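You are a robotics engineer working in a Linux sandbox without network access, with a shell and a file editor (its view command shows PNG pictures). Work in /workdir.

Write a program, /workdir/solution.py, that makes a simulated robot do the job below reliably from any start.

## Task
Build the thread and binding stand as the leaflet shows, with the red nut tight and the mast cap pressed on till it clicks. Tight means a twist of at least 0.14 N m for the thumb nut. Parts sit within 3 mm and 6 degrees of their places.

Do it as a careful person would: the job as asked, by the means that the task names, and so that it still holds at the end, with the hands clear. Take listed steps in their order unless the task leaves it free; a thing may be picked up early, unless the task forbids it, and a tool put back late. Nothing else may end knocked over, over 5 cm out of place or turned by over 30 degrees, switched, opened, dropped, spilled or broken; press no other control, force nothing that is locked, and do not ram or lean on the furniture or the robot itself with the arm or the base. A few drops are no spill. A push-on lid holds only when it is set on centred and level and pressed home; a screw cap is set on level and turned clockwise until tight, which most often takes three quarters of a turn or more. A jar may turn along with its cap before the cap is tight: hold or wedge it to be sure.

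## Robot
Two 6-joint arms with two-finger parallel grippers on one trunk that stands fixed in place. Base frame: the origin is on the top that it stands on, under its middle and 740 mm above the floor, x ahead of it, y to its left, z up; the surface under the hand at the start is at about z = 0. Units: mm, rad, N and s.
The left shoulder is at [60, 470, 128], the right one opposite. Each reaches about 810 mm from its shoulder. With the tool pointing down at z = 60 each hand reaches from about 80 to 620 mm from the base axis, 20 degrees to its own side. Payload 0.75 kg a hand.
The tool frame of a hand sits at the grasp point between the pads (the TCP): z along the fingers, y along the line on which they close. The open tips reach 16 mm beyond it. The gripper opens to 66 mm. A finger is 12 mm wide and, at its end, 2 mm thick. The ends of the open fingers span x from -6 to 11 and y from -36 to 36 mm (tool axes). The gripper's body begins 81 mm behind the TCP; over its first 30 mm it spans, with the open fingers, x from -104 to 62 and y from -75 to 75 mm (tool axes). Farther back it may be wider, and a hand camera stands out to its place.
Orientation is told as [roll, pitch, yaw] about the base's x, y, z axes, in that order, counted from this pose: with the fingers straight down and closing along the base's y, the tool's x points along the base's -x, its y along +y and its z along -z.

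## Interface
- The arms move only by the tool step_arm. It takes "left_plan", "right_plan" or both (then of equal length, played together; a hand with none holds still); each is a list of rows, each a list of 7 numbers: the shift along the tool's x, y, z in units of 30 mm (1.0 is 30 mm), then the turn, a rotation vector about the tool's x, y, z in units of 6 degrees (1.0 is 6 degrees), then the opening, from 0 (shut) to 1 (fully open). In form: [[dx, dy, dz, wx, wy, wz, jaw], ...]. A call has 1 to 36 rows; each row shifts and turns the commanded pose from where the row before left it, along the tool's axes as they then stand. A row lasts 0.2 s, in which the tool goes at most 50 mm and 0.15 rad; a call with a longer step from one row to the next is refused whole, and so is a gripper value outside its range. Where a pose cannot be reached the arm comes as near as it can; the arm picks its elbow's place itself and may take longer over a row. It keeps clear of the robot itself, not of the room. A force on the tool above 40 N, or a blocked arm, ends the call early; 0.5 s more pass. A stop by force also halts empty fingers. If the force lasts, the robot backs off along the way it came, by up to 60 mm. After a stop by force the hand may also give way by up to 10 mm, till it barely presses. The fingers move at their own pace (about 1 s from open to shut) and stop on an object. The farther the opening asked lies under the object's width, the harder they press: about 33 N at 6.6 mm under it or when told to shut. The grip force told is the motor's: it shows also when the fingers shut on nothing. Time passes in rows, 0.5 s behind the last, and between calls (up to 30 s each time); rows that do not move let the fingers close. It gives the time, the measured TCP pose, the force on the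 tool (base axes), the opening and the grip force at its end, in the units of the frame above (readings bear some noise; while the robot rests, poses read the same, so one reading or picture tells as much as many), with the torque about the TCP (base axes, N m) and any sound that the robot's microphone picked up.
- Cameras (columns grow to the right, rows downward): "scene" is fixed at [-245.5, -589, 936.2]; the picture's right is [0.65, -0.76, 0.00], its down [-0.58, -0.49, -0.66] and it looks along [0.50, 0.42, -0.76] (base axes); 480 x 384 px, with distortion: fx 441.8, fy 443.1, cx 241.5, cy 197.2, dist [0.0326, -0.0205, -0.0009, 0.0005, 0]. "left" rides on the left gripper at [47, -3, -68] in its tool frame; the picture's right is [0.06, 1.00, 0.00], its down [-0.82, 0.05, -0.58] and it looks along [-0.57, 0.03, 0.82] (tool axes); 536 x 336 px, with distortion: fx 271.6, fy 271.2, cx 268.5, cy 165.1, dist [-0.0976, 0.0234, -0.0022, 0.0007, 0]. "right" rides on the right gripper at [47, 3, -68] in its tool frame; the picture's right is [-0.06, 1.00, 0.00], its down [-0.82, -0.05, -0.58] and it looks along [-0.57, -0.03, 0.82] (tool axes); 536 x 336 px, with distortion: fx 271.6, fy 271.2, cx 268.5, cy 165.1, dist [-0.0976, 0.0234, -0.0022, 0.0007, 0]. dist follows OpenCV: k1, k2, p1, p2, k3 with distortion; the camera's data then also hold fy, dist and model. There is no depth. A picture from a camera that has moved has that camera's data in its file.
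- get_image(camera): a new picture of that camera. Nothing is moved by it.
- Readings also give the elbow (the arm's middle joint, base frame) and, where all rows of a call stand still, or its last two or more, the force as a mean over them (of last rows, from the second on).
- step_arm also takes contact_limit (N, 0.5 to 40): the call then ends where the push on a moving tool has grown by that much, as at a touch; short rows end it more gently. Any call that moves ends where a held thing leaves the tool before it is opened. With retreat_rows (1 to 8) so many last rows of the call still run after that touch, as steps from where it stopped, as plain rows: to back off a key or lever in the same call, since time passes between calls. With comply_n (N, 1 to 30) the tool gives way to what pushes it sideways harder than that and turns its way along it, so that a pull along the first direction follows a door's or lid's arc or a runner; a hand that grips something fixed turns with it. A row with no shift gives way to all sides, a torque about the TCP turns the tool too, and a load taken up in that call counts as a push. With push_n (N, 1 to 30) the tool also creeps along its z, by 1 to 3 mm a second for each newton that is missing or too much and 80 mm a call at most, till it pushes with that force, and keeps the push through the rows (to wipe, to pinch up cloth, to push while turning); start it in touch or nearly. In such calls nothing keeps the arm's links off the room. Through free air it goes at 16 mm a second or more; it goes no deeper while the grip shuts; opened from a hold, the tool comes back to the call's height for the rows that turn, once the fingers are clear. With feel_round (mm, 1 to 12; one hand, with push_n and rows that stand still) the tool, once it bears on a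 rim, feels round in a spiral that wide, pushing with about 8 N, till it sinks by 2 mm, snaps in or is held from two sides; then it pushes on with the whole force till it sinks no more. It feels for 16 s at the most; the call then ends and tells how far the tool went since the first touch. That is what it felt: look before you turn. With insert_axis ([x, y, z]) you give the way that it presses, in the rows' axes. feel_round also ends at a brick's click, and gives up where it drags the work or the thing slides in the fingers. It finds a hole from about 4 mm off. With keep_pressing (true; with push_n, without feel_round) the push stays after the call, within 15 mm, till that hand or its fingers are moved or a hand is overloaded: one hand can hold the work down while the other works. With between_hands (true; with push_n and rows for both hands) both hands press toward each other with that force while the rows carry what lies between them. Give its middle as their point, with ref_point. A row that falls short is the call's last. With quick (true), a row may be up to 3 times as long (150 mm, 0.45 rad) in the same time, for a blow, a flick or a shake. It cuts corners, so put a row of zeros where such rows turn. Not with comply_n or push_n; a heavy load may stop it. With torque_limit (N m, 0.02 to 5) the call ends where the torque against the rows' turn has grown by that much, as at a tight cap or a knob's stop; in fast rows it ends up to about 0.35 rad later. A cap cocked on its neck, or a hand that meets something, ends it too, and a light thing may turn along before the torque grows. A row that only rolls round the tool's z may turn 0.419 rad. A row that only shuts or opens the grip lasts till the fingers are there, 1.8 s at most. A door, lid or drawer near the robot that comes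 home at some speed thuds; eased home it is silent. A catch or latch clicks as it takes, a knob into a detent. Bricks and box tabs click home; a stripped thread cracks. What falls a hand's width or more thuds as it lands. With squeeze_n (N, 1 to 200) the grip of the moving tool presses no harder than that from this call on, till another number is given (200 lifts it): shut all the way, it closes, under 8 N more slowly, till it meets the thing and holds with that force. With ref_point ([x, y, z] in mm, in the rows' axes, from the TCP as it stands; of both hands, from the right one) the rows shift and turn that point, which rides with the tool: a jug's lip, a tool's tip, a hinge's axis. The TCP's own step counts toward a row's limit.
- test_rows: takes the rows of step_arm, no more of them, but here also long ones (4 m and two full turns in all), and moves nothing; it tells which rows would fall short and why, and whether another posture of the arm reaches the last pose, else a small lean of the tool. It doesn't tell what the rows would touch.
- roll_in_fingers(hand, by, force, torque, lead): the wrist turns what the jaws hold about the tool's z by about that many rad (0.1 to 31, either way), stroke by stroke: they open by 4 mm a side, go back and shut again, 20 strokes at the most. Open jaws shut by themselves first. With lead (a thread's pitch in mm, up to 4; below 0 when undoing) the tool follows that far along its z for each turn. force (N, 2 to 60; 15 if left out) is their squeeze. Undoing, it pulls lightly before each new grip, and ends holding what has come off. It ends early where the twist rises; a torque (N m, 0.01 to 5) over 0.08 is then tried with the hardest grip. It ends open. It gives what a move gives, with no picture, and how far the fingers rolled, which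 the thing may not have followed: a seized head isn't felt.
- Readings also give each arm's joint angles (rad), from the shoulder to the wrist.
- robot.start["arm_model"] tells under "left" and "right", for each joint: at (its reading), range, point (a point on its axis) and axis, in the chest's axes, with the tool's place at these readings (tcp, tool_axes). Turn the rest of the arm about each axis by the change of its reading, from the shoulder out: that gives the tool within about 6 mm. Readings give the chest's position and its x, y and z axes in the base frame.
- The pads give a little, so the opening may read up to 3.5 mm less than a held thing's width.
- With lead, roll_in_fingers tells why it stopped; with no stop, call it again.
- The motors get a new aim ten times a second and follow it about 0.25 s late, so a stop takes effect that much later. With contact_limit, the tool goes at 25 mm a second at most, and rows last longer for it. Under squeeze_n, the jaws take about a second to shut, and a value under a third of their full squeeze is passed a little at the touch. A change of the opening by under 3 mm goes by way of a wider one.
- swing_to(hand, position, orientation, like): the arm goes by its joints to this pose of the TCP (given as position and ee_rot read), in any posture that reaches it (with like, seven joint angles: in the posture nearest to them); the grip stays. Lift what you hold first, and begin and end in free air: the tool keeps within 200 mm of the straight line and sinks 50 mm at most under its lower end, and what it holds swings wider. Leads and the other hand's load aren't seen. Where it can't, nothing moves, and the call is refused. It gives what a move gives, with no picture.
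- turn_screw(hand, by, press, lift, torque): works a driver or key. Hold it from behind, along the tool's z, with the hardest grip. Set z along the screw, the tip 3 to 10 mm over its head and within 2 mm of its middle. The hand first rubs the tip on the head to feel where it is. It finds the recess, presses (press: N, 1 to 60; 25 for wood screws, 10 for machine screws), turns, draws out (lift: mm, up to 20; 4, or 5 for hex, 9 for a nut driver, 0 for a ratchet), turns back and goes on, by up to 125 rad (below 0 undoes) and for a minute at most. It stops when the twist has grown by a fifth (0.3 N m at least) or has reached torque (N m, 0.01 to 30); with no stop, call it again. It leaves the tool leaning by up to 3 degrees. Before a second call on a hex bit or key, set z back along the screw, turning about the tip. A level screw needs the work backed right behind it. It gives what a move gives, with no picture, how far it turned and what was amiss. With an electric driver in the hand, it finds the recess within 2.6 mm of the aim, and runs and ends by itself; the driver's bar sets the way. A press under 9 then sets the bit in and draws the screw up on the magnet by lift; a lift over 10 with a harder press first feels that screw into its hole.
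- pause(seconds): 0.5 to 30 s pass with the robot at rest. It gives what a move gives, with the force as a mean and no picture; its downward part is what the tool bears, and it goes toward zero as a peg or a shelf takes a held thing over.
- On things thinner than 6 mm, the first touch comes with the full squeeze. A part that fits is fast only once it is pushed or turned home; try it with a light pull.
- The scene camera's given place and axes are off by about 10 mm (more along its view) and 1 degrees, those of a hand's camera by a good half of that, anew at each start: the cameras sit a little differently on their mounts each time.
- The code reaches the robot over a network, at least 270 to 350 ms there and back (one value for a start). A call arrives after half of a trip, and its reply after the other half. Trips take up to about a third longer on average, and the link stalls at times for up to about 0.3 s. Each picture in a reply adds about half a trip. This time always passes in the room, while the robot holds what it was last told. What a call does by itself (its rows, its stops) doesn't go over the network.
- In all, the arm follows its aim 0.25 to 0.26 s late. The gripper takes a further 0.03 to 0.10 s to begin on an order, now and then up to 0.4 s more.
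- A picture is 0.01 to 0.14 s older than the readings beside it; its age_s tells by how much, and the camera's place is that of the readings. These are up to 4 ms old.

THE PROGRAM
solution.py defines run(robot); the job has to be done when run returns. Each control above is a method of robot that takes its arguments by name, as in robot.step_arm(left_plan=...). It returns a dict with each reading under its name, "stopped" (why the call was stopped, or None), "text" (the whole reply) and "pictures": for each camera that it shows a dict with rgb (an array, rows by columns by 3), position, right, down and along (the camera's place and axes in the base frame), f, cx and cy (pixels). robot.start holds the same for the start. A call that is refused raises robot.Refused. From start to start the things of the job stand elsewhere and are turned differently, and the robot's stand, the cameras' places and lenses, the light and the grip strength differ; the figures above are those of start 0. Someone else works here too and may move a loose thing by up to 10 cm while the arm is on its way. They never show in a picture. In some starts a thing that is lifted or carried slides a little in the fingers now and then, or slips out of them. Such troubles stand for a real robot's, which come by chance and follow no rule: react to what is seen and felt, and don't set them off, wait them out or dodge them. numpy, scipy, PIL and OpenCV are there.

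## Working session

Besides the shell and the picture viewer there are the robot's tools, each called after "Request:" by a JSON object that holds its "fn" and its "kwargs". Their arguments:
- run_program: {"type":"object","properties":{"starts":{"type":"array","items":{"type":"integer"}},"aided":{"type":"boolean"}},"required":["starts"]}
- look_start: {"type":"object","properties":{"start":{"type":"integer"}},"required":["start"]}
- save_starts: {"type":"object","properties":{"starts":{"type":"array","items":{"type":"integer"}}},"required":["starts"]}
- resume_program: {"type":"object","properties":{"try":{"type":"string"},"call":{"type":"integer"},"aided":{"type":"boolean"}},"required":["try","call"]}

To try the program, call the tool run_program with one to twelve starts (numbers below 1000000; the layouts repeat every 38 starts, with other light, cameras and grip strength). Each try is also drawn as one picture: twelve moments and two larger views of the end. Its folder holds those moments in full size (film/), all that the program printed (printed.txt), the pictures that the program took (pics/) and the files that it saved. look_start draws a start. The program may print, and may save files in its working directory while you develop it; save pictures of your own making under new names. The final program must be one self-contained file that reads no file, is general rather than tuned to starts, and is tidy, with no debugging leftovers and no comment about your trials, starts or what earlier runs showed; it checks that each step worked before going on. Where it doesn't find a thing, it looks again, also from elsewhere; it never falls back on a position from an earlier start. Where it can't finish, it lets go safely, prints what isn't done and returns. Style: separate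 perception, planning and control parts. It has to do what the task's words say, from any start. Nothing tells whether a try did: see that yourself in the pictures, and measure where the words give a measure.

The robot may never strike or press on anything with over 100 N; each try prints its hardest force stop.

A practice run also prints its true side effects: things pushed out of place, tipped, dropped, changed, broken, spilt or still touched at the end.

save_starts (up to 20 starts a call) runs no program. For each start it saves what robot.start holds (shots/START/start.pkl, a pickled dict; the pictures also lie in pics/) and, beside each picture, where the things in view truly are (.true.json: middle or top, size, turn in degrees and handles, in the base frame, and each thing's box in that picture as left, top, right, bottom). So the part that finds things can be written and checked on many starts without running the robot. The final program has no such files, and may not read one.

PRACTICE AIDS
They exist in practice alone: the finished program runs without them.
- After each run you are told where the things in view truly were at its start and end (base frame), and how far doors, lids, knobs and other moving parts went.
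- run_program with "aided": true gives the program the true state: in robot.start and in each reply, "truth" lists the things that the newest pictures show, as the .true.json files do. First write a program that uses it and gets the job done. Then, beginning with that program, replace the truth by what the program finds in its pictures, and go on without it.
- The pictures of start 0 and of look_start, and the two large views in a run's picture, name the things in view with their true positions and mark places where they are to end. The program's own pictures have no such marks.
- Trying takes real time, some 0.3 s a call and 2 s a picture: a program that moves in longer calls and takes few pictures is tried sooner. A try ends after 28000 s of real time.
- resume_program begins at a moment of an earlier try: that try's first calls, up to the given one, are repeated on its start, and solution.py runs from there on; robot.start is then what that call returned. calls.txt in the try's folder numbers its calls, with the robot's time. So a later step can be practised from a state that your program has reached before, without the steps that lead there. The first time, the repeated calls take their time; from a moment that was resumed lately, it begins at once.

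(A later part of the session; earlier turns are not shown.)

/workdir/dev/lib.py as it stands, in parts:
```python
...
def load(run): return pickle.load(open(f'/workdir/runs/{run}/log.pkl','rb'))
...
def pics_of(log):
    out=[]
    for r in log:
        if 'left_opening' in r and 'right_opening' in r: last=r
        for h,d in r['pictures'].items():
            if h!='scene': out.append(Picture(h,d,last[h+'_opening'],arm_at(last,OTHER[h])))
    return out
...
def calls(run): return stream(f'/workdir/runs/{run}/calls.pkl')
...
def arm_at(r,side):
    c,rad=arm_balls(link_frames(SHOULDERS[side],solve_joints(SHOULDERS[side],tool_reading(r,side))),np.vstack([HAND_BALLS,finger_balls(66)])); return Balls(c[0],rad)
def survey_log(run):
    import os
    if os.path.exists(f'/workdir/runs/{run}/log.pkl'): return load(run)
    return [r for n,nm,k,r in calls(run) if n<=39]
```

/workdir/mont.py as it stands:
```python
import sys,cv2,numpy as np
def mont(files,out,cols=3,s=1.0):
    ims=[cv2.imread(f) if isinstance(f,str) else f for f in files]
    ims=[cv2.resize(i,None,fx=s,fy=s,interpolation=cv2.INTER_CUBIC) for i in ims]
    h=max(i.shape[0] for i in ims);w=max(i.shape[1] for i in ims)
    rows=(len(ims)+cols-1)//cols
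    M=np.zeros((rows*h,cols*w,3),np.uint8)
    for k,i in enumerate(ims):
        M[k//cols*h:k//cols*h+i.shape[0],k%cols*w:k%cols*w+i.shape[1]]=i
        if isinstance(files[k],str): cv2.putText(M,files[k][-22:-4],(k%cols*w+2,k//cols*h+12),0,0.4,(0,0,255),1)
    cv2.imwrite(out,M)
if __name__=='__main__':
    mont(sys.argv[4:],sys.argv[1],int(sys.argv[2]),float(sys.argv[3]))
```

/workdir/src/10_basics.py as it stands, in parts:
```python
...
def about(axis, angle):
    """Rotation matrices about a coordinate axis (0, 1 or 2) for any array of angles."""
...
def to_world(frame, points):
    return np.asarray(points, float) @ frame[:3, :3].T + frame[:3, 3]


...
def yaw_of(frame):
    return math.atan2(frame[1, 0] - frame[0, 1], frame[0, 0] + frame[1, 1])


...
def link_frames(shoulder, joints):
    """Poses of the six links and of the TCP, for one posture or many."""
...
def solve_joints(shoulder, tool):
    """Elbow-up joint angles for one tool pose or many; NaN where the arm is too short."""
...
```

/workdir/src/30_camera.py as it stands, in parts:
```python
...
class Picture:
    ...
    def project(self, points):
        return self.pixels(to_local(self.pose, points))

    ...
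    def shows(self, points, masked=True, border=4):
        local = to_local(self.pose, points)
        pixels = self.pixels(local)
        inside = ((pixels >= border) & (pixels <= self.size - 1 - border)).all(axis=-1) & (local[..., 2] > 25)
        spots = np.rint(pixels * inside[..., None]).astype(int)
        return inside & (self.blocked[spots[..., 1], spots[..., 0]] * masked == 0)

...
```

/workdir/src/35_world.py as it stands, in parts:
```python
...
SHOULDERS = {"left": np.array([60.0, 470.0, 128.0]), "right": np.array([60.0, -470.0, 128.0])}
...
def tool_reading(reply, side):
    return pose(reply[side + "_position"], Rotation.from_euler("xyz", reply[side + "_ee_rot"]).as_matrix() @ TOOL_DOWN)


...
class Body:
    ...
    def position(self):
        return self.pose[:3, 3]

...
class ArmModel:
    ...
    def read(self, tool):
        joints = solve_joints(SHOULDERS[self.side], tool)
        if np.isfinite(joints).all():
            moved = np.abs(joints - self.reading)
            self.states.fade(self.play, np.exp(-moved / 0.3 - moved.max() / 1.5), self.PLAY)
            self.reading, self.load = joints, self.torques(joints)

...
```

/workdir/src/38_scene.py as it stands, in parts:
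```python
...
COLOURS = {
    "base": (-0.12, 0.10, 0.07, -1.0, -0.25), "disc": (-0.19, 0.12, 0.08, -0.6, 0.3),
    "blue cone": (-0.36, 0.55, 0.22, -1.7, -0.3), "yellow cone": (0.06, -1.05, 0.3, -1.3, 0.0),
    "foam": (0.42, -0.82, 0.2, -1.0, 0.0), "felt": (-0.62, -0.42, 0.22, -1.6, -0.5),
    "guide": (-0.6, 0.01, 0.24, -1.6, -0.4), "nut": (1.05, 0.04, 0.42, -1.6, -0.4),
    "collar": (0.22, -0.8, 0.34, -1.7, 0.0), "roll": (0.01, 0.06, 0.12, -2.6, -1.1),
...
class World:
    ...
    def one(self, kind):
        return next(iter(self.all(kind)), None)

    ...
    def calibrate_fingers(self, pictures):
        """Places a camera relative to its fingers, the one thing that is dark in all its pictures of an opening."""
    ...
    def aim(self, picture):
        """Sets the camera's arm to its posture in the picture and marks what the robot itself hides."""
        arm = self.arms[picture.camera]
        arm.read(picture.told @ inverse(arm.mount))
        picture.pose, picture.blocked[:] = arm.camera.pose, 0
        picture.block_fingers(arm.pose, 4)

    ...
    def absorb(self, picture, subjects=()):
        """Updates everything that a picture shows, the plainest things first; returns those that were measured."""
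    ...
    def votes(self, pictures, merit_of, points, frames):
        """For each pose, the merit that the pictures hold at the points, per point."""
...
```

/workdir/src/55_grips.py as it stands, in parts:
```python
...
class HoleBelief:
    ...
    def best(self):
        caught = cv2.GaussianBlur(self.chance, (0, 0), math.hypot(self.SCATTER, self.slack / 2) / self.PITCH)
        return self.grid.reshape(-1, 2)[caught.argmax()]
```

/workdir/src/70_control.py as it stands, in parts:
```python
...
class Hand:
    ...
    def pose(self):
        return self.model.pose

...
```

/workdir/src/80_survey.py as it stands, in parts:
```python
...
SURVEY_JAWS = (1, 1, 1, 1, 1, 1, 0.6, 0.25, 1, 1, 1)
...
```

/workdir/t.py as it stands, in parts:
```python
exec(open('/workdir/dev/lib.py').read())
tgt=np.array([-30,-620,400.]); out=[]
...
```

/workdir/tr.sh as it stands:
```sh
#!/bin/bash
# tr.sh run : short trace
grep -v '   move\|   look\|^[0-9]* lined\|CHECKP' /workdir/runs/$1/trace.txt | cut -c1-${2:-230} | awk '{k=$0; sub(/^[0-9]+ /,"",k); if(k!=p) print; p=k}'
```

```bash
cd /workdir && cat src/85_skills.py; cat dev/lib.py exp/tools.py dev/m.py dev/c.py
```

```text
# ======================================================================================
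# Control 3: taking, carrying and letting go
# ======================================================================================

SINKING_DRAG = 3.0      # N of upthrust that the joints' friction feigns


def holding_pose(hand, frame):
    """The tool pose that gives the held part this pose, with the least spin."""
    thing = hand.held
    spin = yaw_of(inverse(frame) @ thing.pose)
    if thing.kind in SYMMETRY:
        spin -= wrap(spin, 2 * np.pi / SYMMETRY[thing.kind])
    return frame @ pose(rotation=about(2, spin)) @ inverse(thing.local)


def check_hold(hand):
    """Raises a setback if the fingers have shut on nothing."""
    thing = hand.held
    if hand.model.opening < 0.6 * GRIPS[thing.kind].width - 1.5:
        hand.world.forget(thing)
        hand.held = None
        raise Setback(f"the {thing.kind} is not in the fingers")


def sink(hand, depths, bearing):
    """Goes on down to each depth in turn; False as soon as something bears the hand with so many newtons."""
    start = hand.goal
    for depth in depths:
        hand.slide(shifted(start, -depth * UP), 6, free=False, onward=True)
        if hand.upthrust > SINKING_DRAG + bearing:
            return False
    return True


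def take(hand, thing, grip):
    """Grips a part where the camera confirms it, and lifts it free."""
    world, lift = hand.world, lift_of(thing)
    hand.jaw = jaw_opening(thing.kind) / FULL_OPENING
    hand.travel(backed(thing.pose @ grip, HOVER))
    seen = hand.look(thing, thing.parent)
    if thing in seen or thing.parent in seen:
        if not np.isfinite(station_merit(working_room(world, hand.side, thing), (thing.pose @ grip)[None], lift, 0)[0]):
            raise Setback(f"there is no room to take the {thing.kind} that way")
        hand.slide(backed(thing.pose @ grip, 20))
        hand.look(thing)
    if thing not in world.things or (thing not in seen and thing.parent not in seen):
        world.forget(thing)
        raise Setback(f"the {thing.kind} is not where it was")
    leeway = np.array([1.5, 2.0, 5.0] if thing.kind in POLES else [2.0, 3.0, 1.8])
    for attempt in range(4):
        if attempt:
            hand.slide(backed(thing.pose @ grip, 16), 8)
        hand.slide(thing.pose @ grip, 5)
        if (np.abs(to_local(thing.pose @ grip, hand.pose[:3, 3])) < leeway + 0.3 * attempt).all():
            break
    hand.set_jaws(0)
    world.grasp(thing, hand.model, grip)
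    hand.held = thing
    check_hold(hand)
    hand.slide(shifted(hand.pose, lift * UP), 8, free=False)
    check_hold(hand)
    hand.look()


def bring_over(hand, target, drop):
    """Carries the held part to `drop` above a target pose; returns the tool pose at the target."""
    thing = hand.held
    merit, tool = best_setting(working_room(hand.world, hand.side, thing, slim=True), thing.kind, inverse(thing.local), target, drop, 0)
    if not np.isfinite(merit):
        raise NoWay(f"the {thing.kind} cannot be set down there as it is held")
    hand.travel(shifted(tool, drop * UP))
    check_hold(hand)
    hand.look()
    return tool


def let_go(hand):
    """Opens the fingers and draws the hand back."""
    thing, hand.held = hand.held, None
    hand.set_jaws(leaving_opening(thing.kind))
    hand.slide(backed(hand.pose, HOVER), 10, free=False)


def set_on_table(hand, spot):
    thing = hand.held
    bring_over(hand, spot, OVERHEAD)
    hand.slide(holding_pose(hand, shifted(spot, 4 * UP)), 5)
    sink(hand, np.arange(3, 14, 1.6), 2.5)
    thing.hang(None, pose(thing.position * (1, 1, 0), about(2, yaw_of(thing.pose))), resting(thing.kind, 2))
    thing.place = "table"
    let_go(hand)
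    hand.look(thing)


# ======================================================================================
# Control 4: fitting a part onto the stand
# ======================================================================================

class Seat:
    """The axis that a step's part goes onto; it follows the pin or mast that stands there."""

    def __init__(self, world, step):
        self.step, self.base = step, world.one("base")
        self.pole = next((thing for thing in world.things if thing.place == "stand"
                          and thing.kind in POLES and abs(thing.local[1, 3] - step.y) < 10), None)

    def at(self, height):
        if self.pole:
            return self.pole.pose @ pose((0, 0, height - BASE_TOP))
        return self.base.pose @ pose((0, self.step.y, height))

    def offset(self, thing):
        """Where a part's underside is: off the axis (x, y) and its height."""
        return to_local(self.at(0), thing.position)

    @property
    def drop(self):
        return self.step.gates[0] - self.step.seat + OVERHEAD


class Fitting:
    """One hand threads its part onto a seat while the other hand's camera watches from the side."""

    def __init__(self, hand, watcher, seat):
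        self.hand, self.watcher, self.seat, self.step = hand, watcher, seat, seat.step
        self.world, self.thing = hand.world, hand.held
        self.sights, self.stations = [], []

    @property
    def height(self):
        return self.seat.offset(self.thing)[2]

    def watch_from_new_side(self):
        """Moves the watcher to where it sees the seat from a direction not used lately."""
        heights = np.linspace(max(self.step.seat + 5, self.step.gates[0] - 60), self.step.gates[0] + 20, 6)
        points = to_world(self.seat.at(0), heights[:, None] * UP)
        subjects = [thing for thing in self.world.things if norm((thing.position - points[0])[:2]) < 8]
        self.watcher.jaw = 1.0
        if self.watcher.go_to_one_of(vantages(self.world, self.watcher.side, points, subjects + [self.seat.base],
                                              avoid=self.sights[-2:], keep_off=self.stations, **SIDE_VIEW)):
            sight = (points[0] - self.watcher.model.camera.position) * (1, 1, 0)
            self.sights.append(sight / norm(sight))
        return self.observe()

    def observe(self):
        self.world.disturb(self.seat.base, self.seat.pole)
        return self.watcher.look(self.seat.base, self.seat.pole)

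    def pose_at(self, height, offset=(0, 0)):
        return holding_pose(self.hand, self.seat.at(height) @ pose((*offset, 0)))

    def line_up(self):
        """Holds the part over the seat and measures both from two sides."""
        tool = bring_over(self.hand, self.seat.at(self.step.seat), self.seat.drop)
        self.stations = [tool, backed(tool, HOVER)]
        self.hand.slide(self.pose_at(self.step.gates[0] + 14), 6)
        for _ in range(2):
            self.watch_from_new_side()
            note('lined', self.seat.offset(self.thing) - (0, 0, self.step.gates[0]), (inverse(self.seat.at(0)) @ self.thing.pose)[:2, 2] * 57)

    def hover_at(self, height, offset, run_up, free):
        """Comes down to a height with a run-up, again if the joints stuck and left the part off its aim."""
        for attempt in range(3 if free else 1):
            if attempt or self.height < height + run_up - 4:
                self.hand.slide(self.pose_at(height + run_up, offset), 7, free=False)
            self.hand.slide(self.pose_at(height, offset), 4, free)
            miss = self.seat.offset(self.thing) - (*offset, height)
            if norm(miss[:2]) < self.step.slack + 0.2 * attempt and abs(miss[2]) < 2:
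                break

    def lower(self, end):
        """Lowers the part, in short steps wherever it may catch, till something bears it or it is past the end."""
        top, first = self.height, self.step.gates[0]
        if top > first - 3:
            if not sink(self.hand, top - first + np.arange(0.5, 6, 1.6), 2.5):
                return
        top = height = self.height
        depths = []
        while height > end:
            height -= np.clip(min(abs(height - mark) for mark in (*self.step.gates[1:], self.step.seat) if mark < height + 9) - 1, 2.5, 14)
            depths.append(top - height)
        sink(self.hand, depths, 4.5)

    def thread(self):
        """Pecks lightly wherever the part catches, till it is down on its seat."""
        step = self.step
        beliefs = {gate: HoleBelief(step.slack) for gate in step.gates}
        catch = step.gates[0]
        for attempt in range(30):
            outside = catch == step.gates[0]
            self.hover_at(catch + 2.5, beliefs[catch].best() if catch in beliefs else (0, 0), 12 if outside else 6, outside)
            self.lower(step.seat + 6 if step.kind == "roll" else step.seat - 7)
            check_hold(self.hand)
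            self.observe()
            note('down', step.kind, self.seat.offset(self.thing), (inverse(self.seat.at(0)) @ self.thing.pose)[:2, 2] * 57, self.hand.upthrust)
            if self.height < step.seat + (7.5 if step.kind == "roll" else 2.5):
                return
            catch = next((gate for gate in step.gates if abs(self.height - gate) < 3), min(self.height, step.gates[0]))
            if catch in beliefs:
                beliefs[catch].missed_at(self.seat.offset(self.thing)[:2])
            if attempt % 5 == 4:
                self.hand.slide(self.pose_at(catch + (14 if catch == step.gates[0] else 6)), 7, free=False)
                self.watch_from_new_side()
        raise Setback(f"the {step.kind} does not slip on")

    def leave(self):
        """Lets go, and checks that the part sits on its seat."""
        thing, seat = self.thing, self.seat
        spin = yaw_of(inverse(seat.base.pose) @ thing.pose)
        spin = wrap(spin, 2 * np.pi / SYMMETRY[thing.kind]) if thing.kind in SYMMETRY else 0.0
        local = pose(to_local(seat.base.pose, seat.at(self.step.seat)[:3, 3]), about(2, spin))
        thing.hang(seat.base, local, [0.3, 0.3, 0.2 if thing.kind in POLES else 1.0, 0.012, 0.012, 0.03])
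        thing.place = "stand"
        let_go(self.hand)
        seen = self.observe()
        note('placed', thing.kind, thing in seen, thing.local[:3, 3], thing.local[:2, 2] * 57)

    def carry_out(self):
        self.line_up()
        self.thread()
        self.leave()
import glob,pickle,json,sys,time
sys.path.insert(0,'/workdir')
for f in sorted(glob.glob('/workdir/src/[0-9]*.py')): exec(compile(open(f).read(),f,'exec'))
from mont import mont
np.set_printoptions(precision=2,suppress=True,linewidth=200)
KIND={'spool pin':'pin','cone plate':'plate','foam ring':'foam','cone holder':'holder','blue thread cone':'blue cone','yellow thread cone':'yellow cone','felt brake ring':'felt','reel disc':'disc','small binding roll':'roll','brass collar':'collar','square mast':'mast','guide arm':'guide'}
def truth(s): return [(KIND[t['name']],np.array([*t['centre'][:2],t['foot_top_z'][0]]),np.radians(t['yaw']+90)) for t in json.load(open(f'/workdir/shots/{s%38}/pics/000_scene.true.json'))['things']]
def load(run): return pickle.load(open(f'/workdir/runs/{run}/log.pkl','rb'))
def overlay(pic,fits,k=2):
    im=cv2.resize(np.clip(pic.image,0,255).astype(np.uint8)[...,::-1],None,fx=k,fy=k,interpolation=cv2.INTER_CUBIC)
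    for c in cv2.findContours(pic.blocked,cv2.RETR_LIST,cv2.CHAIN_APPROX_NONE)[0]: cv2.polylines(im,[c*k],True,(0,200,0))
    for f,ok,label in fits:
        if not len(f.local): continue
        U=pic.project(to_world(f.frame,f.local))
        for u in U: cv2.circle(im,tuple(((u+.5)*k*16-8).astype(int)),9,(255,0,255) if ok else (0,0,255),-1,cv2.LINE_AA,4)
        cv2.putText(im,label,tuple((U.mean(0)*k+[8,-8]).astype(int)),0,.4,(255,0,0),1)
    return im
def pics_of(log):
    out=[]
    for r in log:
        if 'left_opening' in r and 'right_opening' in r: last=r
        for h,d in r['pictures'].items():
            if h!='scene': out.append(Picture(h,d,last[h+'_opening'],arm_at(last,OTHER[h])))
    return out
def show(pic,k=1): return overlay(pic,[(f,ok,'%s %.2f %.0f'%(n,f.support,f.surprise)) for f,ok,n in pic.fits],k)
def stream(path):
    f=open(path,'rb')
    while 1:
        try: yield pickle.load(f)
        except EOFError: return
def calls(run): return stream(f'/workdir/runs/{run}/calls.pkl')
class Replay:
    """Gives back a run's recorded replies in order."""
    class Refused(Exception): pass
    def __init__(s,run):
        s.it=calls(run); s.start=next(s.it)[3]; s.n=0
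    def __getattr__(s,name):
        def call(**kw):
            n,nm,k,r=next(s.it); s.n=n; assert nm==name,(n,nm,name); return r
        return call

def arm_at(r,side):
    c,rad=arm_balls(link_frames(SHOULDERS[side],solve_joints(SHOULDERS[side],tool_reading(r,side))),np.vstack([HAND_BALLS,finger_balls(66)])); return Balls(c[0],rad)
def survey_log(run):
    import os
    if os.path.exists(f'/workdir/runs/{run}/log.pkl'): return load(run)
    return [r for n,nm,k,r in calls(run) if n<=39]
_follow=Hand.follow
def follow(self,postures,free=True,onward=False):
    q0=self.model.joints; b=self.bias.copy(); _follow(self,postures,free,onward); e=self.model.joints-postures[-1]
    d=self.pose[:3,3]-forward(self.model.shoulder,postures[-1])[:3,3]
    pickle.dump((self.side,q0,np.array(postures),self.sense.copy(),b,self.model.load,e,free and (self.held.kind if self.held else 'none')),open('moves.pkl','ab'))
    note('   move',self.side,len(postures),'err',d,'F',self.reply[self.side+'_ft_force'],self.model.opening)
Hand.follow=follow
def look(self,*subjects):
    p=self.picture(); seen=self.world.absorb(p,subjects); n=_REC[0].n
    cv2.imwrite('o_%03d.jpg'%n,show(p,2)); held=[(t.kind,t.local[:3,3],t.local[:2,2]*57) for t in self.world.things if t.place=='hand']
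    note('   look',self.side,len(seen),'failed',[k for f,ok,k in p.fits if not ok and k[:3]!='new'],[k for f,ok,k in p.fits if ok and k[:3]=='new'],*(held[0] if held else ()))
    return seen
Hand.look=look
_ti=Hand.take_in
def take_in(self,r):
    odd=[l for l in r['text'].split('\n') if l.split(':')[0] not in r and l.strip()]
    if odd or r['stopped']: note('  TEXT',r['stopped'],'|'.join(odd)[:500])
    return _ti(self,r)
Hand.take_in=take_in
def overlay(pic,fits,k=2):
    im=cv2.resize(np.clip(pic.image,0,255).astype(np.uint8)[...,::-1],None,fx=k,fy=k,interpolation=cv2.INTER_CUBIC)
    for f,ok,label in fits:
        if not len(f.local): continue
        U=pic.project(to_world(f.frame,f.local))
        for u in U[::2]: cv2.circle(im,tuple(((u+.5)*k*16-8).astype(int)),12,(255,0,255) if ok else (0,0,255),-1,cv2.LINE_AA,4)
        cv2.putText(im,label,tuple((U.mean(0)*k+[8,-8]).astype(int)),0,.5,(255,0,0),1)
    return im
def show(pic,k=1): return overlay(pic,[(f,ok,'%s %.2f %.0f'%(n,f.support,f.surprise)) for f,ok,n in pic.fits if ok or n[:3]!='new'],k)
import sys,glob,cv2; sys.path.insert(0,'/workdir')
from mont import mont
run=sys.argv[1]; fs=sorted(glob.glob(f'/workdir/runs/{run}/o_*'))
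if len(sys.argv)>2: fs=[f'/workdir/runs/{run}/o_{int(n):03d}.'+fs[0][-3:] if n.isdigit() else f'/workdir/runs/{run}/'+n for n in sys.argv[2:]]
ims=[cv2.imread(f) for f in fs]; n=len(ims); cols=1 if n==1 else 2 if n<=4 else 3
w={1:1072,2:700,3:500}[cols]; ims=[cv2.resize(i,(w,w*336//536),interpolation=cv2.INTER_AREA) for i in ims]
for i,f in zip(ims,fs): cv2.putText(i,f.split('/')[-1][:-4],(3,14),0,.5,(0,255,255),1)
import numpy as np
while len(ims)%cols: ims.append(ims[0]*0)
cv2.imwrite('/workdir/v/a.png',np.vstack([np.hstack(ims[i:i+cols]) for i in range(0,len(ims),cols)]))
# c.py run half n1 n2 ... : crops (raw | overlay) round a pixel of the overlay pictures; centre from 'n:x:y' or the default
import sys,glob,cv2,numpy as np
run=sys.argv[1]; h=int(sys.argv[2]); ims=[]
for a in sys.argv[3:]:
    v=[int(x) for x in a.split(':')]; n=v[0]; x,y=v[1:] if len(v)>1 else (536,250)
    im=cv2.imread(f'/workdir/runs/{run}/o_{n:03d}.jpg'); im=cv2.copyMakeBorder(im,h,h,h,h,0)[y:y+2*h,x:x+2*h]
    im=cv2.resize(im,(500,500),interpolation=cv2.INTER_CUBIC); cv2.putText(im,str(n),(3,16),0,.6,(0,255,255),2); ims.append(im)
c=min(3,len(ims)) if len(ims)!=4 else 2
while len(ims)%c: ims.append(ims[0]*0)
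cv2.imwrite('/workdir/v/a.png',np.vstack([np.hstack(ims[i:i+c]) for i in range(0,len(ims),c)]))
```

```bash
cd /workdir && grep -n "TEXT\|SETBACK" runs/018_start2/trace.txt | cut -c1-600 | head -20; ls runs/018_start2 | head -30; tail -5 runs/018_start2/printed.txt; du -sh runs; df -h . | tail -1; free -m
```

```text
328:317 SETBACK the holder is not where it was
330:319   TEXT stopped in row 12 (right hand): the arm was blocked (upper arm on something outside); the commanded pose is now the measured one 
331:320 SETBACK the right hand was stopped: None
332:321   TEXT stopped in row 3 (right hand): the arm was blocked (upper arm on something outside); the commanded pose is now the measured one 
333:322 SETBACK the right hand was stopped: None
334:323   TEXT stopped in row 3 (right hand): the arm was blocked (upper arm on something outside); the commanded pose is now the measured one 
335:324 SETBACK the right hand was stopped: None
336:325   TEXT stopped in row 3 (right hand): the arm was blocked (upper arm on something outside); the commanded pose is now the measured one 
337:326 SETBACK the right hand was stopped: None
338:327   TEXT stopped in row 3 (right hand): the arm was blocked (upper arm on something outside); the commanded pose is now the measured one 
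339:328 SETBACK the right hand was stopped: None
340:329   TEXT stopped in row 3 (right hand): the arm was blocked (upper arm on something outside); the commanded pose is now the measured one 
341:330 SETBACK the right hand was stopped: None
342:331   TEXT stopped in row 3 (right hand): the arm was blocked (upper arm on something outside); the commanded pose is now the measured one 
343:332 SETBACK the right hand was stopped: None
calls.pkl
calls.txt
ck_0.pkl
ck_1.pkl
ck_2.pkl
ck_3.pkl
ck_4.pkl
ck_5.pkl
ck_6.pkl
ck_7.pkl
film
film.png
moves.pkl
o_042.jpg
o_044.jpg
o_048.jpg
o_050.jpg
o_053.jpg
o_055.jpg
o_060.jpg
o_070.jpg
o_073.jpg
o_076.jpg
o_078.jpg
o_082.jpg
o_084.jpg
o_087.jpg
o_090.jpg
o_100.jpg
o_103.jpg
    q0=self.model.joints; b=self.bias.copy(); _follow(self,postures,free,onward); e=self.model.joints-postures[-1]
                                              ~~~~~~~^^^^^^^^^^^^^^^^^^^^^^^^^^^
  File "solution.py", line 1580, in follow
    raise Setback(f"the {self.side} hand was stopped: {self.reply['stopped']}")
sol.Setback: the right hand was stopped: None
1.1G	runs
/dev/vda        252G  3.1G   79G   4% /
               total        used        free      shared  buff/cache   available
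Mem:            3987         356        3417          13         434        3630
Swap:              0           0           0
```

```bash
cd /workdir && ./tr.sh 018_start0 200 | head -60
```

```text
39 ===== 0 pin
39 carry left -1.527 [407.01  38.64   6.  ] 55.5 0.0 False
63 down pin [-0.65 -1.23 33.21] [-0.06  0.28] 9.3
76 down pin [ 0.21  0.37 15.24] [ 0.07 -0.08] 9.7
79 placed pin True [  0.06 144.7   15.03] [ 0.25 -0.02]
79 ===== 1 pin
79 carry right -3.06 [407.76  86.74   6.01] 67.659 39.794 False
107 down pin [-0.4   0.73 15.23] [ 0.29 -0.27] 7.9
110 placed pin True [ 0.08 20.77 15.07] [-0.08 -0.08]
110 ===== 2 plate
110 carry left -1.684 [387.44 229.92  -0.  ] 21.0 0.0 False
141 down plate [-0.19  1.12 33.09] [0.04 1.01] 9.7
144 placed plate True [  0.1  145.02  33.63] [0.25 0.95]
144 ===== 3 plate
144 carry left -2.234 [100.11 270.68   0.  ] 22.327 9.948 False
177 down plate [ 0.59 -0.6  33.17] [-0.3  0.6] 8.9
180 placed plate True [-0.09 20.52 32.71] [-0.08  0.01]
180 ===== 4 foam
180 SETBACK the foam is out of reach
```

```bash
cd /workdir && sed -n 320,332p runs/018_start2/trace.txt | cut -c1-260; cat > /tmp/a.py <<'E'
exec(open('/workdir/dev/lib.py').read())
for n,nm,k,r in calls('018_start2'):
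    if n==0:
        print(json.dumps(r['arm_model'],default=lambda a:np.round(a,1).tolist())[:2500]); print(r.keys())
    if 316<=n<=322:
        print(n,nm,r['text'][:900].replace('\n',' | ') if n in (319,321) else '', r.get('right_joint angles'), r.get('right_elbow'))
E
python /tmp/a.py; ls runs/018_start2/film
```

```text
314    look right 10 failed [] []
314 placed holder True [ -0.08 144.58  48.09] [-0.21 -0.21]
314 CHECKPOINT 7 cpu 112.847
314 ===== 7 holder
314 carry left -2.079 [ 140.84 -142.96   -0.  ] 33.643 19.897 False
315    move right 24 err [ 1.22 -0.91  0.95] F [6.8, 1.7, 2.8] 65.4
316    move left 19 err [-2.23 -0.77  0.96] F [-0.9, 8.9, 1.0] 44.3
317    look left 6 failed ['holder', 'holder'] ['new holder']
317 SETBACK the holder is not where it was
318    move left 30 err [ 1.48 -4.38 -1.32] F [5.3, -1.7, 3.1] 44.3
319   TEXT stopped in row 12 (right hand): the arm was blocked (upper arm on something outside); the commanded pose is now the measured one 
320 SETBACK the right hand was stopped: None
321   TEXT stopped in row 3 (right hand): the arm was blocked (upper arm on something outside); the commanded pose is now the measured one 
{"left": {"at": [0.73374, 0.21869, 0.0, 1.33204, 0.0, 1.60588, 0.7278], "range": [[-3.05433, 3.05433], [-1.81514, 1.22173], [0.0, 0.0], [0.03491, 3.10669], [-3.05433, 3.05433], [-1.8326, 2.19911], [-3.05433, 3.05433]], "point": [[60.0, 470.0, -48.0], [60.0, 470.0, 0.0], [60.0, 470.0, 0.0], [151.5, 387.5, 280.0], [300.0, 253.6, 284.0], [374.3, 186.6, 286.0], [373.1, 187.7, 181.3]], "axis": [[0.0, 0.0, -1.0], [0.6696, 0.7427, 0.0], [0.0, 0.0, 0.0], [0.6696, 0.7427, 0.0], [-0.7426, 0.6695, -0.0201], [0.6696, 0.7427, 0.0001], [0.0111, -0.0101, 0.9999]], "slides": [false, false, false, false, false, false, false], "tcp": [372.1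, 188.7, 86.3], "tool_axes": [[-0.9999, 0.005, 0.0104], [0.0051, 0.9999, 0.0101], [-0.0103, 0.0101, -0.9999]]}, "right": {"at": [0.90705, 0.28676, 0.0, 1.23499, 0.0, 1.6352, 0.90199], "range": [[-3.05433, 3.05433], [-1.81514, 1.22173], [0.0, 0.0], [0.03491, 3.10669], [-3.05433, 3.05433], [-1.8326, 2.19911], [-3.05433, 3.05433]], "point": [[60.0, -470.0, -48.0], [60.0, -470.0, 0.0], [60.0, -470.0, 0.0], [147.5, -358.2, 270.9], [270.5, -200.8, 280.7], [332.1, -122.1, 285.6], [331.1, -123.4, 180.9]], "axis": [[0.0, 0.0, 1.0], [-0.7877, 0.6161, 0.0], [0.0, 0.0, 0.0], [-0.7877, 0.6161, 0.0], [0.6153, 0.7867, 0.0489], [-0.7877, 0.6161, 0.0001], [-0.0096, -0.0122, -0.9999]], "slides": [false, false, false, false, false, false, false], "tcp": [330.2, -124.6, 85.9], "tool_axes": [[-1.0, -0.0042, 0.0089], [-0.0043, 0.9999, -0.0122], [-0.0088, -0.0122, -0.9999]]}}
dict_keys(['stopped', 'text', 'time_s', 'left_position', 'left_ee_rot', 'left_ft_force', 'left_ft_torque', 'left_opening', 'left_gripper_force', 'left_joint angles', 'left_elbow', 'right_position', 'right_ee_rot', 'right_ft_force', 'right_ft_torque', 'right_opening', 'right_gripper_force', 'right_joint angles', 'right_elbow', 'chest position', 'chest axes', 'pictures', 'arm_model'])
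316 step_arm  [0.194, -0.29, 0.0, 1.649, -0.007, 1.962, 0.047] [32.9, -477.9, 432.6]
317 get_image  None None
318 step_arm  [0.194, -0.293, 0.0, 1.651, -0.007, 1.963, 0.047] [30.1, -477.0, 431.2]
319 step_arm time_s: 659.6 | left_position: [289.5, 427.5, 297.2] | left_ee_rot: [0.017, 0.19, -0.139] | left_ft_force: [0.1, -0.1, 0.0] | left_ft_torque: [-0.05, 0.06, 0.01] | left_opening: 44.3 | left_gripper_force: 0.0 | left_joint angles: [0.19, -0.269, 0.0, 1.639, -0.009, 1.965, 0.045] | left_elbow: [37.4, 476.4, 434.5] | right_position: [169.2, -286.0, 158.2] | right_ee_rot: [0.01, -0.221, 1.094] | right_ft_force: [-2.0, -2.3, -4.9] | right_ft_torque: [0.19, -0.21, 0.05] | right_opening: 65.4 | right_gripper_force: 0.1 | right_joint angles: [1.007, -0.614, 0.0, 2.368, 0.033, 1.171, -0.099] | right_elbow: [-6.0, -576.8, 407.8] | right joints allow a turn about the tool's z of: [3.142, -2.967] | the right upper arm leant on something, up to 38 N | chest position: [-0.0, -0.1, 127.9] | chest axes: [[1.0, 0.0, 0.0], [0.0, 1.0, 0.0], [0.0, 0.0, 1.0]] | hardest press of base, trunk or arm so far: 37 N | stops so far: 1 | stopped in row 12 (right [1.007, -0.614, 0.0, 2.368, 0.033, 1.171, -0.099] [-6.0, -576.8, 407.8]
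320 swing_to  [1.005, -0.614, 0.0, 2.365, 0.033, 1.171, -0.098] [-6.8, -574.8, 408.1]
321 step_arm time_s: 662.7 | left_position: [289.5, 427.6, 297.1] | left_ee_rot: [0.017, 0.19, -0.139] | left_ft_force: [0.2, -0.1, 0.5] | left_ft_torque: [-0.01, 0.06, -0.01] | left_opening: 44.3 | left_gripper_force: 0.1 | left_joint angles: [0.19, -0.269, 0.0, 1.639, -0.009, 1.963, 0.045] | left_elbow: [37.4, 476.4, 434.5] | right_position: [166.2, -286.3, 143.1] | right_ee_rot: [0.01, -0.225, 1.122] | right_ft_force: [4.8, 2.0, -3.0] | right_ft_torque: [0.23, -0.15, 0.01] | right_opening: 65.4 | right_gripper_force: 0.0 | right_joint angles: [1.016, -0.613, 0.0, 2.419, 0.038, 1.114, -0.12] | right_elbow: [-3.3, -573.7, 407.7] | right joints allow a turn about the tool's z of: [3.142, -2.793] | the right upper arm leant on something, up to 47 N | chest position: [-0.0, -0.1, 127.9] | chest axes: [[1.0, 0.0001, 0.0], [-0.0001, 1.0, 0.0], [0.0, 0.0, 1.0]] | hardest press of base, trunk or arm so far: 47 N | stops so far: 2 | stopped in row 3 (r [1.016, -0.613, 0.0, 2.419, 0.038, 1.114, -0.12] [-3.3, -573.7, 407.7]
322 swing_to  [1.014, -0.604, 0.0, 2.41, 0.037, 1.117, -0.117] [-2.0, -574.2, 409.8]
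00_0s.png
01_23s.png
02_51s.png
03_103s.png
04_137s.png
05_178s.png
06_224s.png
07_282s.png
08_355s.png
09_444s.png
10_548s.png
11_680s.png
```

View /workdir/runs/018_start2/film.png

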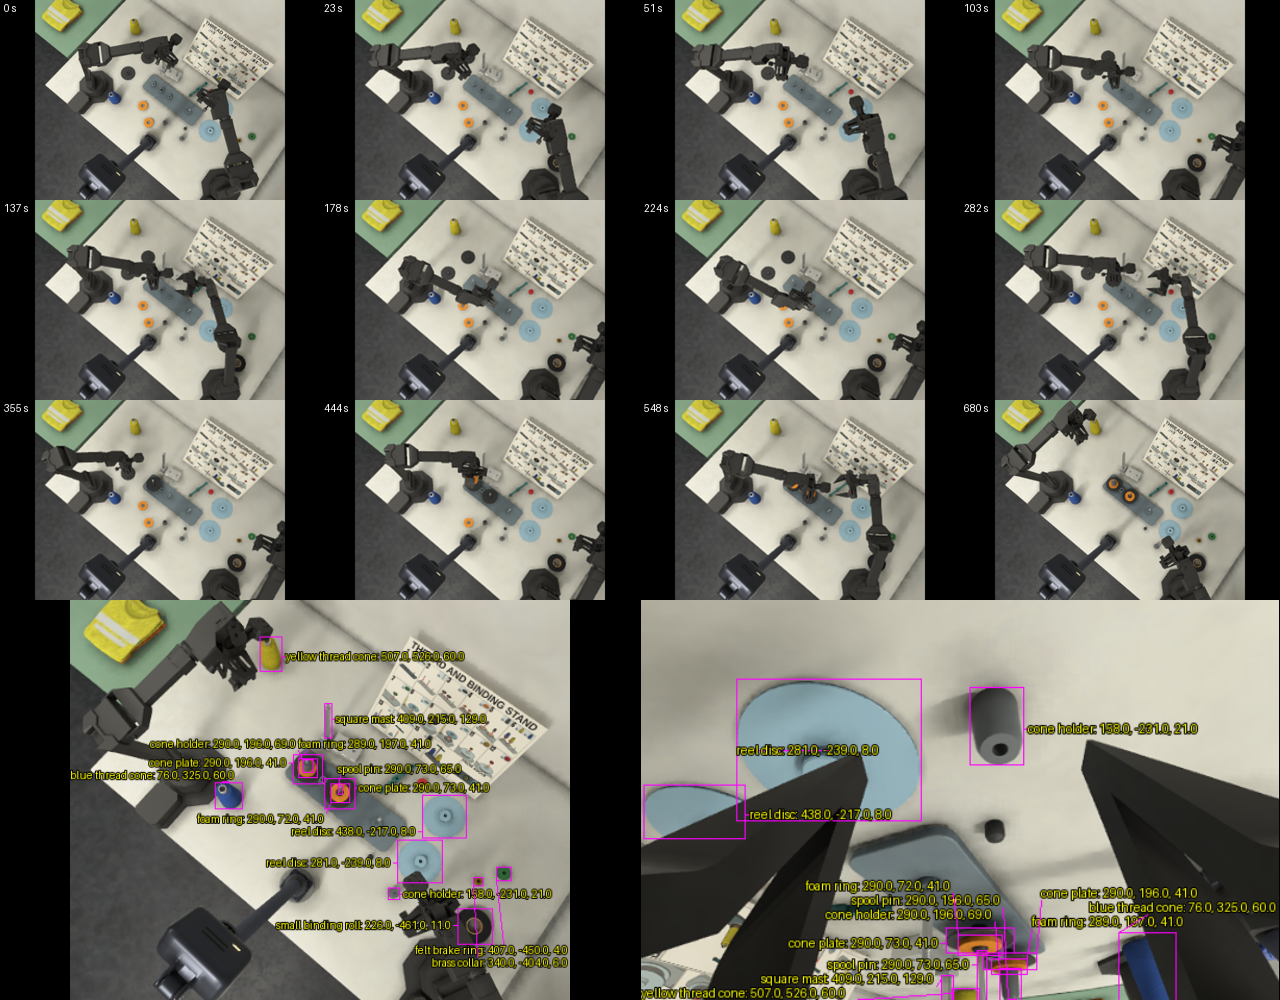

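```bash
cd /workdir && cat > /tmp/a.py <<'E'
exec(open('/workdir/dev/lib.py').read())
ims=[]
for run in ('018_start2','018_start0'):
    log=survey_log(run); P=[p for p in pics_of(log) if p.camera=='right']
    for p in (P[8],P[9],P[3]):
        im=np.clip(p.image,0,255).astype(np.uint8)[...,::-1].copy()
        for y,c in ((-650,(0,0,255)),(-700,(0,255,0)),(-750,(255,0,0)),(-800,(255,0,255))):
            pts=np.array([(x,y,0) for x in np.arange(-100,800,25.)]); ok=p.shows(pts,False)
            for u in p.project(pts)[ok]: cv2.circle(im,tuple(u.astype(int)),1,c,-1)
        for x,c in ((700,(0,0,255)),(750,(0,255,0)),(800,(255,0,0))):
            pts=np.array([(x,y,0) for y in np.arange(-800,800,25.)]); ok=p.shows(pts,False)
            for u in p.project(pts)[ok]: cv2.circle(im,tuple(u.astype(int)),1,c,-1)
        ims.append(im)
cv2.imwrite('v/a.png',np.vstack([np.hstack(ims[:3]),np.hstack(ims[3:])]))
E
python /tmp/a.py
```

```text
(no output)
```

View /workdir/v/a.png

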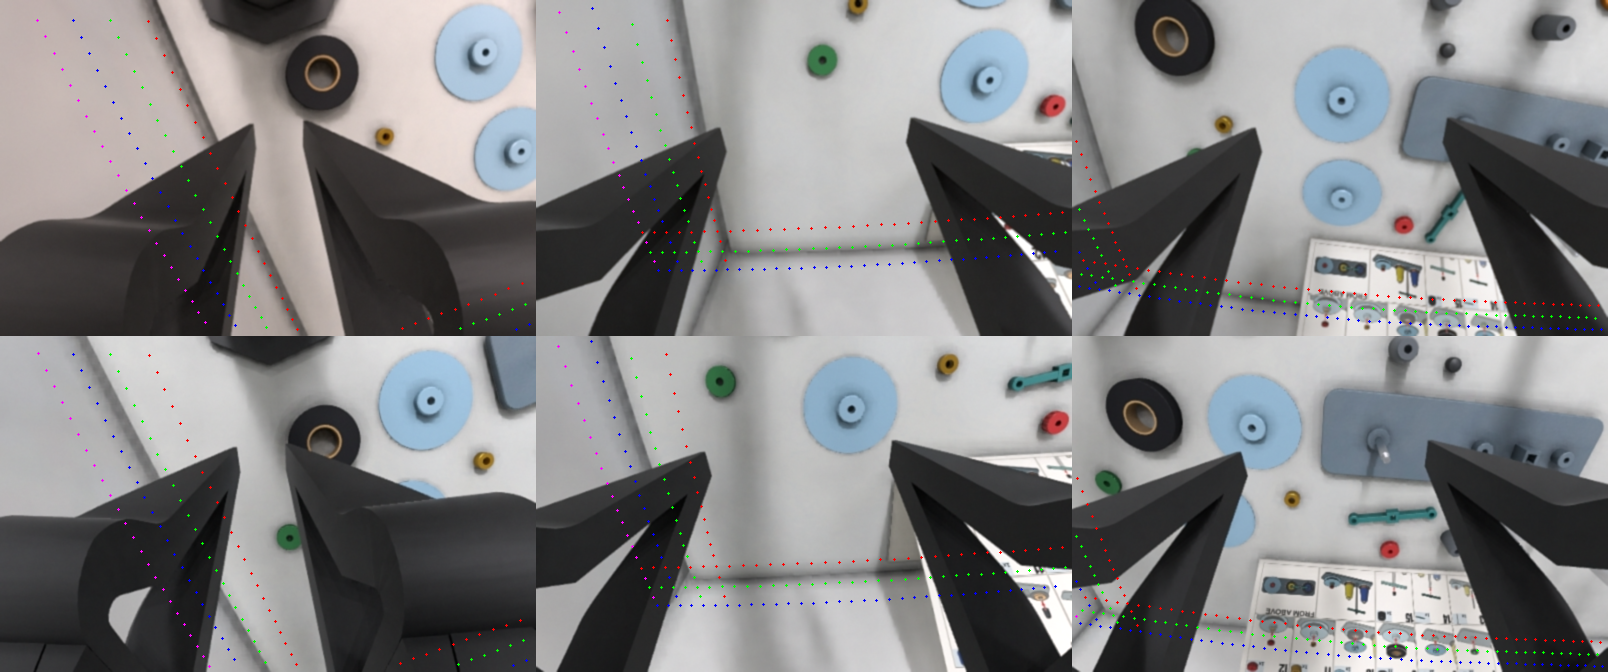

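```bash
cd /workdir && ls runs; cat dev/par.sh; cat > dev/sv.py <<'E'
# sv.py run... : replays surveys, caches world and pictures
exec(open('/workdir/dev/lib.py').read()); note=lambda *a:None
for run in sys.argv[1:]:
    log=survey_log(run); w=World(log[0]); P=pics_of(log[1:])[-22:]
    for first in (0,1):
        for jaw in sorted(set(SURVEY_JAWS),reverse=True): w.calibrate_fingers([p for p,u in zip(P[first::2],SURVEY_JAWS) if u==jaw])
    for find,least in ((w.find_leaflet,1.2),(w.find_rack,2.2)):
        for p in P: w.absorb(p)
        for p in P: w.aim(p)
        find(P); w.things=[t for t in w.things if t.evidence>least or t.kind not in COLOURS]
    for p in P: p.fits=[]; p.structure=None; p.image=p.image.clip(0,255).astype(np.uint8); p.shades=p.shades.astype(np.float16)
    pickle.dump((w,P),open(f'/tmp/sv_{run}.pkl','wb')); print(run,len(P),len(w.things),flush=True)
E
```

```text
002_start1
004_start0
005_start0
006_start0
007_start1
007_start15
007_start27
007_start29
008_start10
008_start13
008_start14
008_start2
008_start20
008_start24
008_start3
008_start30
008_start34
008_start37
008_start6
008_start9
009_start0
009_start1
010_start0
010_start1
011_start0
012_start0
013_start0
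014_start0
015_start0
016_start0
017_start0
017_start1
018_start0
018_start1
018_start2
018_start3
#!/bin/bash
# par.sh script args... : runs the script on each argument, two at a time
s=$1; shift; printf '%s\n' "$@" | OMP_NUM_THREADS=1 OPENBLAS_NUM_THREADS=1 xargs -P2 -n1 python $s
```

```bash
cd /workdir && time dev/par.sh dev/sv.py 007_start1 007_start15 007_start27 007_start29 008_start10 008_start13 008_start14 008_start2 008_start20 008_start24 008_start3 008_start30 008_start34 008_start37 008_start6 008_start9 018_start0 018_start2 2>&1 | tail -20
```

```text
007_start1 22 18
007_start15 22 18
007_start29 22 21
007_start27 22 20
008_start13 22 22
008_start10 22 22
008_start14 22 22
008_start2 22 22
008_start24 22 22
008_start20 22 22
008_start30 22 22
008_start3 22 22
008_start37 22 21
008_start34 22 22
008_start6 22 22
008_start9 22 22
018_start0 22 22
018_start2 22 22
real	3m3.437s
user	5m49.612s
sys	0m8.967s
```

```bash
cd /workdir && cat > /tmp/a.py <<'E'
exec(open('/workdir/dev/lib.py').read())
for f in sorted(glob.glob('/tmp/sv_*.pkl')):
    w,P=pickle.load(open(f,'rb')); m={}
    for p in P:
        s=p.shades.astype(np.float32)
        ridge=cv2.morphologyEx(np.maximum(s[...,2],-0.6),cv2.MORPH_BLACKHAT,np.ones((21,21),np.uint8))
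        m[p]=np.clip(ridge*10-0.5,-0.5,1)*p.free
    ys=np.arange(-900,-560,4.); best=[]
    for yaw in np.arange(-0.09,0.091,0.015):
        v=w.votes(P,m,np.array([(x,0,0) for x in np.linspace(-350,350,30)]),pose(np.c_[ys*0+350,ys,ys*0],about(2,yaw))); best.append((v.max(),ys[v.argmax()],yaw,np.max(v[np.abs(ys-ys[v.argmax()])>30])))
    xs=np.arange(600,950,4.); b2=[]
    for yaw in np.arange(-0.09,0.091,0.015):
        v=w.votes(P,m,np.array([(0,y,0) for y in np.linspace(-600,600,50)]),pose(np.c_[xs,xs*0,xs*0],about(2,yaw))); b2.append((v.max(),xs[v.argmax()],yaw,np.max(v[np.abs(xs-xs[v.argmax()])>30])))
    l=w.one('leaflet'); b=w.one('base')
    print(f[8:-4],np.array(max(best)),np.array(max(b2)),l and l.position[:2],b.position[:2],round(yaw_of(b.pose),3), min(t.position[1] for t in w.things).round())
E
python /tmp/a.py
```

```text
Traceback (most recent call last):
  File "/tmp/a.py", line 15, in <module>
    print(f[8:-4],np.array(max(best)),np.array(max(b2)),l and l.position[:2],b.position[:2],round(yaw_of(b.pose),3), min(t.position[1] for t in w.things).round())
                                                                             ^^^^^^^^^^
AttributeError: 'NoneType' object has no attribute 'position'
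```

```bash
cd /workdir && rm /tmp/sv_007*; python /tmp/a.py
```

```text
008_start10 [   1.87 -784.      0.     -0.32] [  1.6  744.     0.    -0.03] [ 535. -195.] [286.66 -98.97] -0.004 -483.0
008_start13 [   3.17 -580.      0.01   -0.12] [  1.31 792.     0.     0.21] [570. -30.] [339.3  104.96] 0.007 -407.0
008_start14 [   2.87 -688.      0.01   -0.48] [  1.32 788.     0.     0.04] [580. -90.] [337.62   0.53] -0.002 -497.0
008_start2 [   3.14 -636.      0.01   -0.46] [  1.52 748.    -0.01  -0.31] [540. -55.] [290.8   51.39] -0.001 -462.0
008_start20 [   1.63 -788.      0.03   -0.19] [  1.64 796.     0.     0.33] [ 585. -205.] [344.65 -96.9 ] 0.001 -551.0
008_start24 [   1.86 -780.      0.03   -0.21] [  1.9  788.     0.     0.53] [ 580. -195.] [334.41 -94.17] 0.008 -615.0
008_start3 [   1.53 -836.      0.01   -0.29] [  1.96 796.     0.01  -0.07] [ 575. -280.] [ 336.89 -147.44] 0.003 -707.0
008_start30 [   3.24 -636.      0.01   -0.39] [  1.4  804.     0.     0.29] [590. -55.] [338.99  50.93] 0.002 -453.0
008_start34 [   2.2  -792.     -0.01   -0.23] [  1.54 688.    -0.01  -0.38] [ 485. -215.] [ 237.27 -103.75] -0.011 -614.0
008_start37 [   3.97 -636.      0.03   -0.49] [  1.37 792.     0.     0.1 ] [575. -55.] [338.84  55.9 ] 0.005 -445.0
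008_start6 [   1.57 -784.      0.     -0.25] [  1.5  788.    -0.01  -0.04] [ 575. -195.] [ 329.17 -100.5 ] -0.008 -538.0
008_start9 [   3.33 -584.      0.01   -0.12] [  1.1  808.     0.     0.25] [580. -55.] [338.6  100.36] 0.006 -375.0
018_start0 [   1.2  -740.      0.01   -0.19] [  1.45 748.    -0.01  -0.36] [ 525. -145.] [290.65 -51.52] -0.008 -592.0
018_start2 [   1.67 -636.      0.     -0.25] [  1.46 752.    -0.01  -0.32] [545. -50.] [292.97  50.2 ] 0.001 -464.0
```

```bash
cd /workdir && cat > /tmp/a.py <<'E'
exec(open('/workdir/dev/lib.py').read())
for run in ('008_start13','008_start9'):
    log=survey_log(run)
    for r in log:
        if 'right_position' in r:
            q=solve_joints(SHOULDERS['right'],tool_reading(r,'right')); a=arm_at(r,'right'); i=np.argmin(a.centres[:,1]-a.radii)
            corner=to_world(link_frames(SHOULDERS['right'],q)[1],(0,0,300))
            print(run,r['stopped'],np.array(r['right_position']),(a.centres[i],a.radii[i]),corner,r['right_ft_force'],[l for l in r['text'].split('\n') if 'hard' in l or 'leant' in l])
w,P=pickle.load(open('/tmp/sv_008_start13.pkl','rb')); ims=[]
for p in (P[13],P[15],P[17],P[19]):
    im=p.image[...,::-1].copy()
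    for y,c in ((-580,(0,0,255)),(-620,(0,255,0))):
        pts=np.array([(x,y,0) for x in np.arange(-100,800,25.)]); ok=p.shows(pts,False)
        for u in p.project(pts)[ok]: cv2.circle(im,tuple(u.astype(int)),1,c,-1)
    ims.append(im)
cv2.imwrite('v/a.png',np.vstack([np.hstack(ims[:2]),np.hstack(ims[2:])]))
E
python /tmp/a.py | cut -c1-220 | head -18
```

```text
008_start13 None [286.4 -34.9 212.5] (array([  73.53, -444.02,  180.37]), np.float64(50.0)) [ 127.65 -340.12  389.83] [-0.2, -0.8, 0.1] []
008_start13 None [269.3 -68.7 274.9] (array([  71.19, -448.56,  182.91]), np.float64(50.0)) [ 115.95 -362.79  402.55] [0.9, 1.5, -3.9] []
008_start13 None [ 189.8 -220.4  320.2] (array([  42.64, -503.25,  365.05]), np.float64(50.0)) [  38.3  -511.57  424.31] [4.1, 6.5, 4.1] []
008_start13 None [ 229.9 -227.   320.4] (array([  54.41, -478.  ,  367.8 ]), np.float64(50.0)) [  53.01 -480.    427.75] [-5.0, -5.2, -5.4] []
008_start13 None [ 226.4 -232.6  299.6] (array([  32.01, -509.86,  363.01]), np.float64(50.0)) [  25.01 -519.82  421.76] [4.2, 5.1, 5.0] []
008_start13 None [ 224.3 -235.1  299.7] (array([  34.6 , -502.89,  364.37]), np.float64(50.0)) [  28.25 -511.11  423.47] [-4.0, -5.1, -6.0] []
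008_start13 None [ 213.9 -204.3  270.7] (array([  61.63, -467.2 ,  187.91]), np.float64(50.0)) [  68.16 -456.    427.56] [-4.5, -6.4, -4.8] []
008_start13 None [  22.1 -261.7  309. ] (array([  70.43, -525.77,  361.2 ]), np.float64(50.0)) [  73.04 -539.71  419.5 ] [-1.1, 6.5, 3.9] []
008_start13 None [ 144.7 -287.9  309.6] (array([  33.78, -526.75,  359.71]), np.float64(50.0)) [  27.22 -540.94  417.64] [2.5, 6.6, 4.6] []
008_start13 None [ 241.8 -386.2  310.3] (array([   2.95, -495.84,  359.69]), np.float64(50.0)) [ -11.31 -502.3   417.61] [5.0, 1.3, 4.5] []
008_start13 None [ 260.5 -509.2  309.3] (array([ 282.61, -576.14,  369.  ]), np.float64(18.0)) [ -12.62 -452.21  418.53] [-4.5, 38.8, -1.8] []
008_start13 None [ 260.9 -509.2  309.4] (array([ 282.88, -576.25,  369.02]), np.float64(18.0)) [ -12.37 -452.18  418.59] [1.4, 0.2, -0.2] []
008_start13 None [ 260.9 -509.2  309.5] (array([ 282.95, -576.13,  369.23]), np.float64(18.0)) [ -12.38 -452.29  418.6 ] [0.7, -1.2, 0.4] []
008_start13 None [ 409.1 -416.6  324.3] (array([  68.55, -468.98,  187.38]), np.float64(50.0)) [ 102.76 -464.88  424.89] [-7.8, -1.9, -5.6] []
008_start13 None [ 351.3 -232.6  335.6] (array([  67.2 , -464.39,  187.3 ]), np.float64(50.0)) [  96.   -441.97  424.51] [-6.6, -4.6, -6.5] []
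008_start13 None [ 203.3 -170.3  335.9] (array([  46.76, -497.06,  366.1 ]), np.float64(50.0)) [  43.45 -503.83  425.63] [3.1, 7.0, 7.0] []
008_start9 None [279.3 -72.6 213.7] (array([  69.84, -452.15,  184.43]), np.float64(50.0)) [ 109.22 -380.74  410.15] [0.5, -0.8, -0.3] []
008_start9 None [272.4 -85.7 279.7] (array([  69.85, -452.16,  184.43]), np.float64(50.0)) [ 109.27 -380.79  410.16] [-1.2, -2.8, -4.6] []
```

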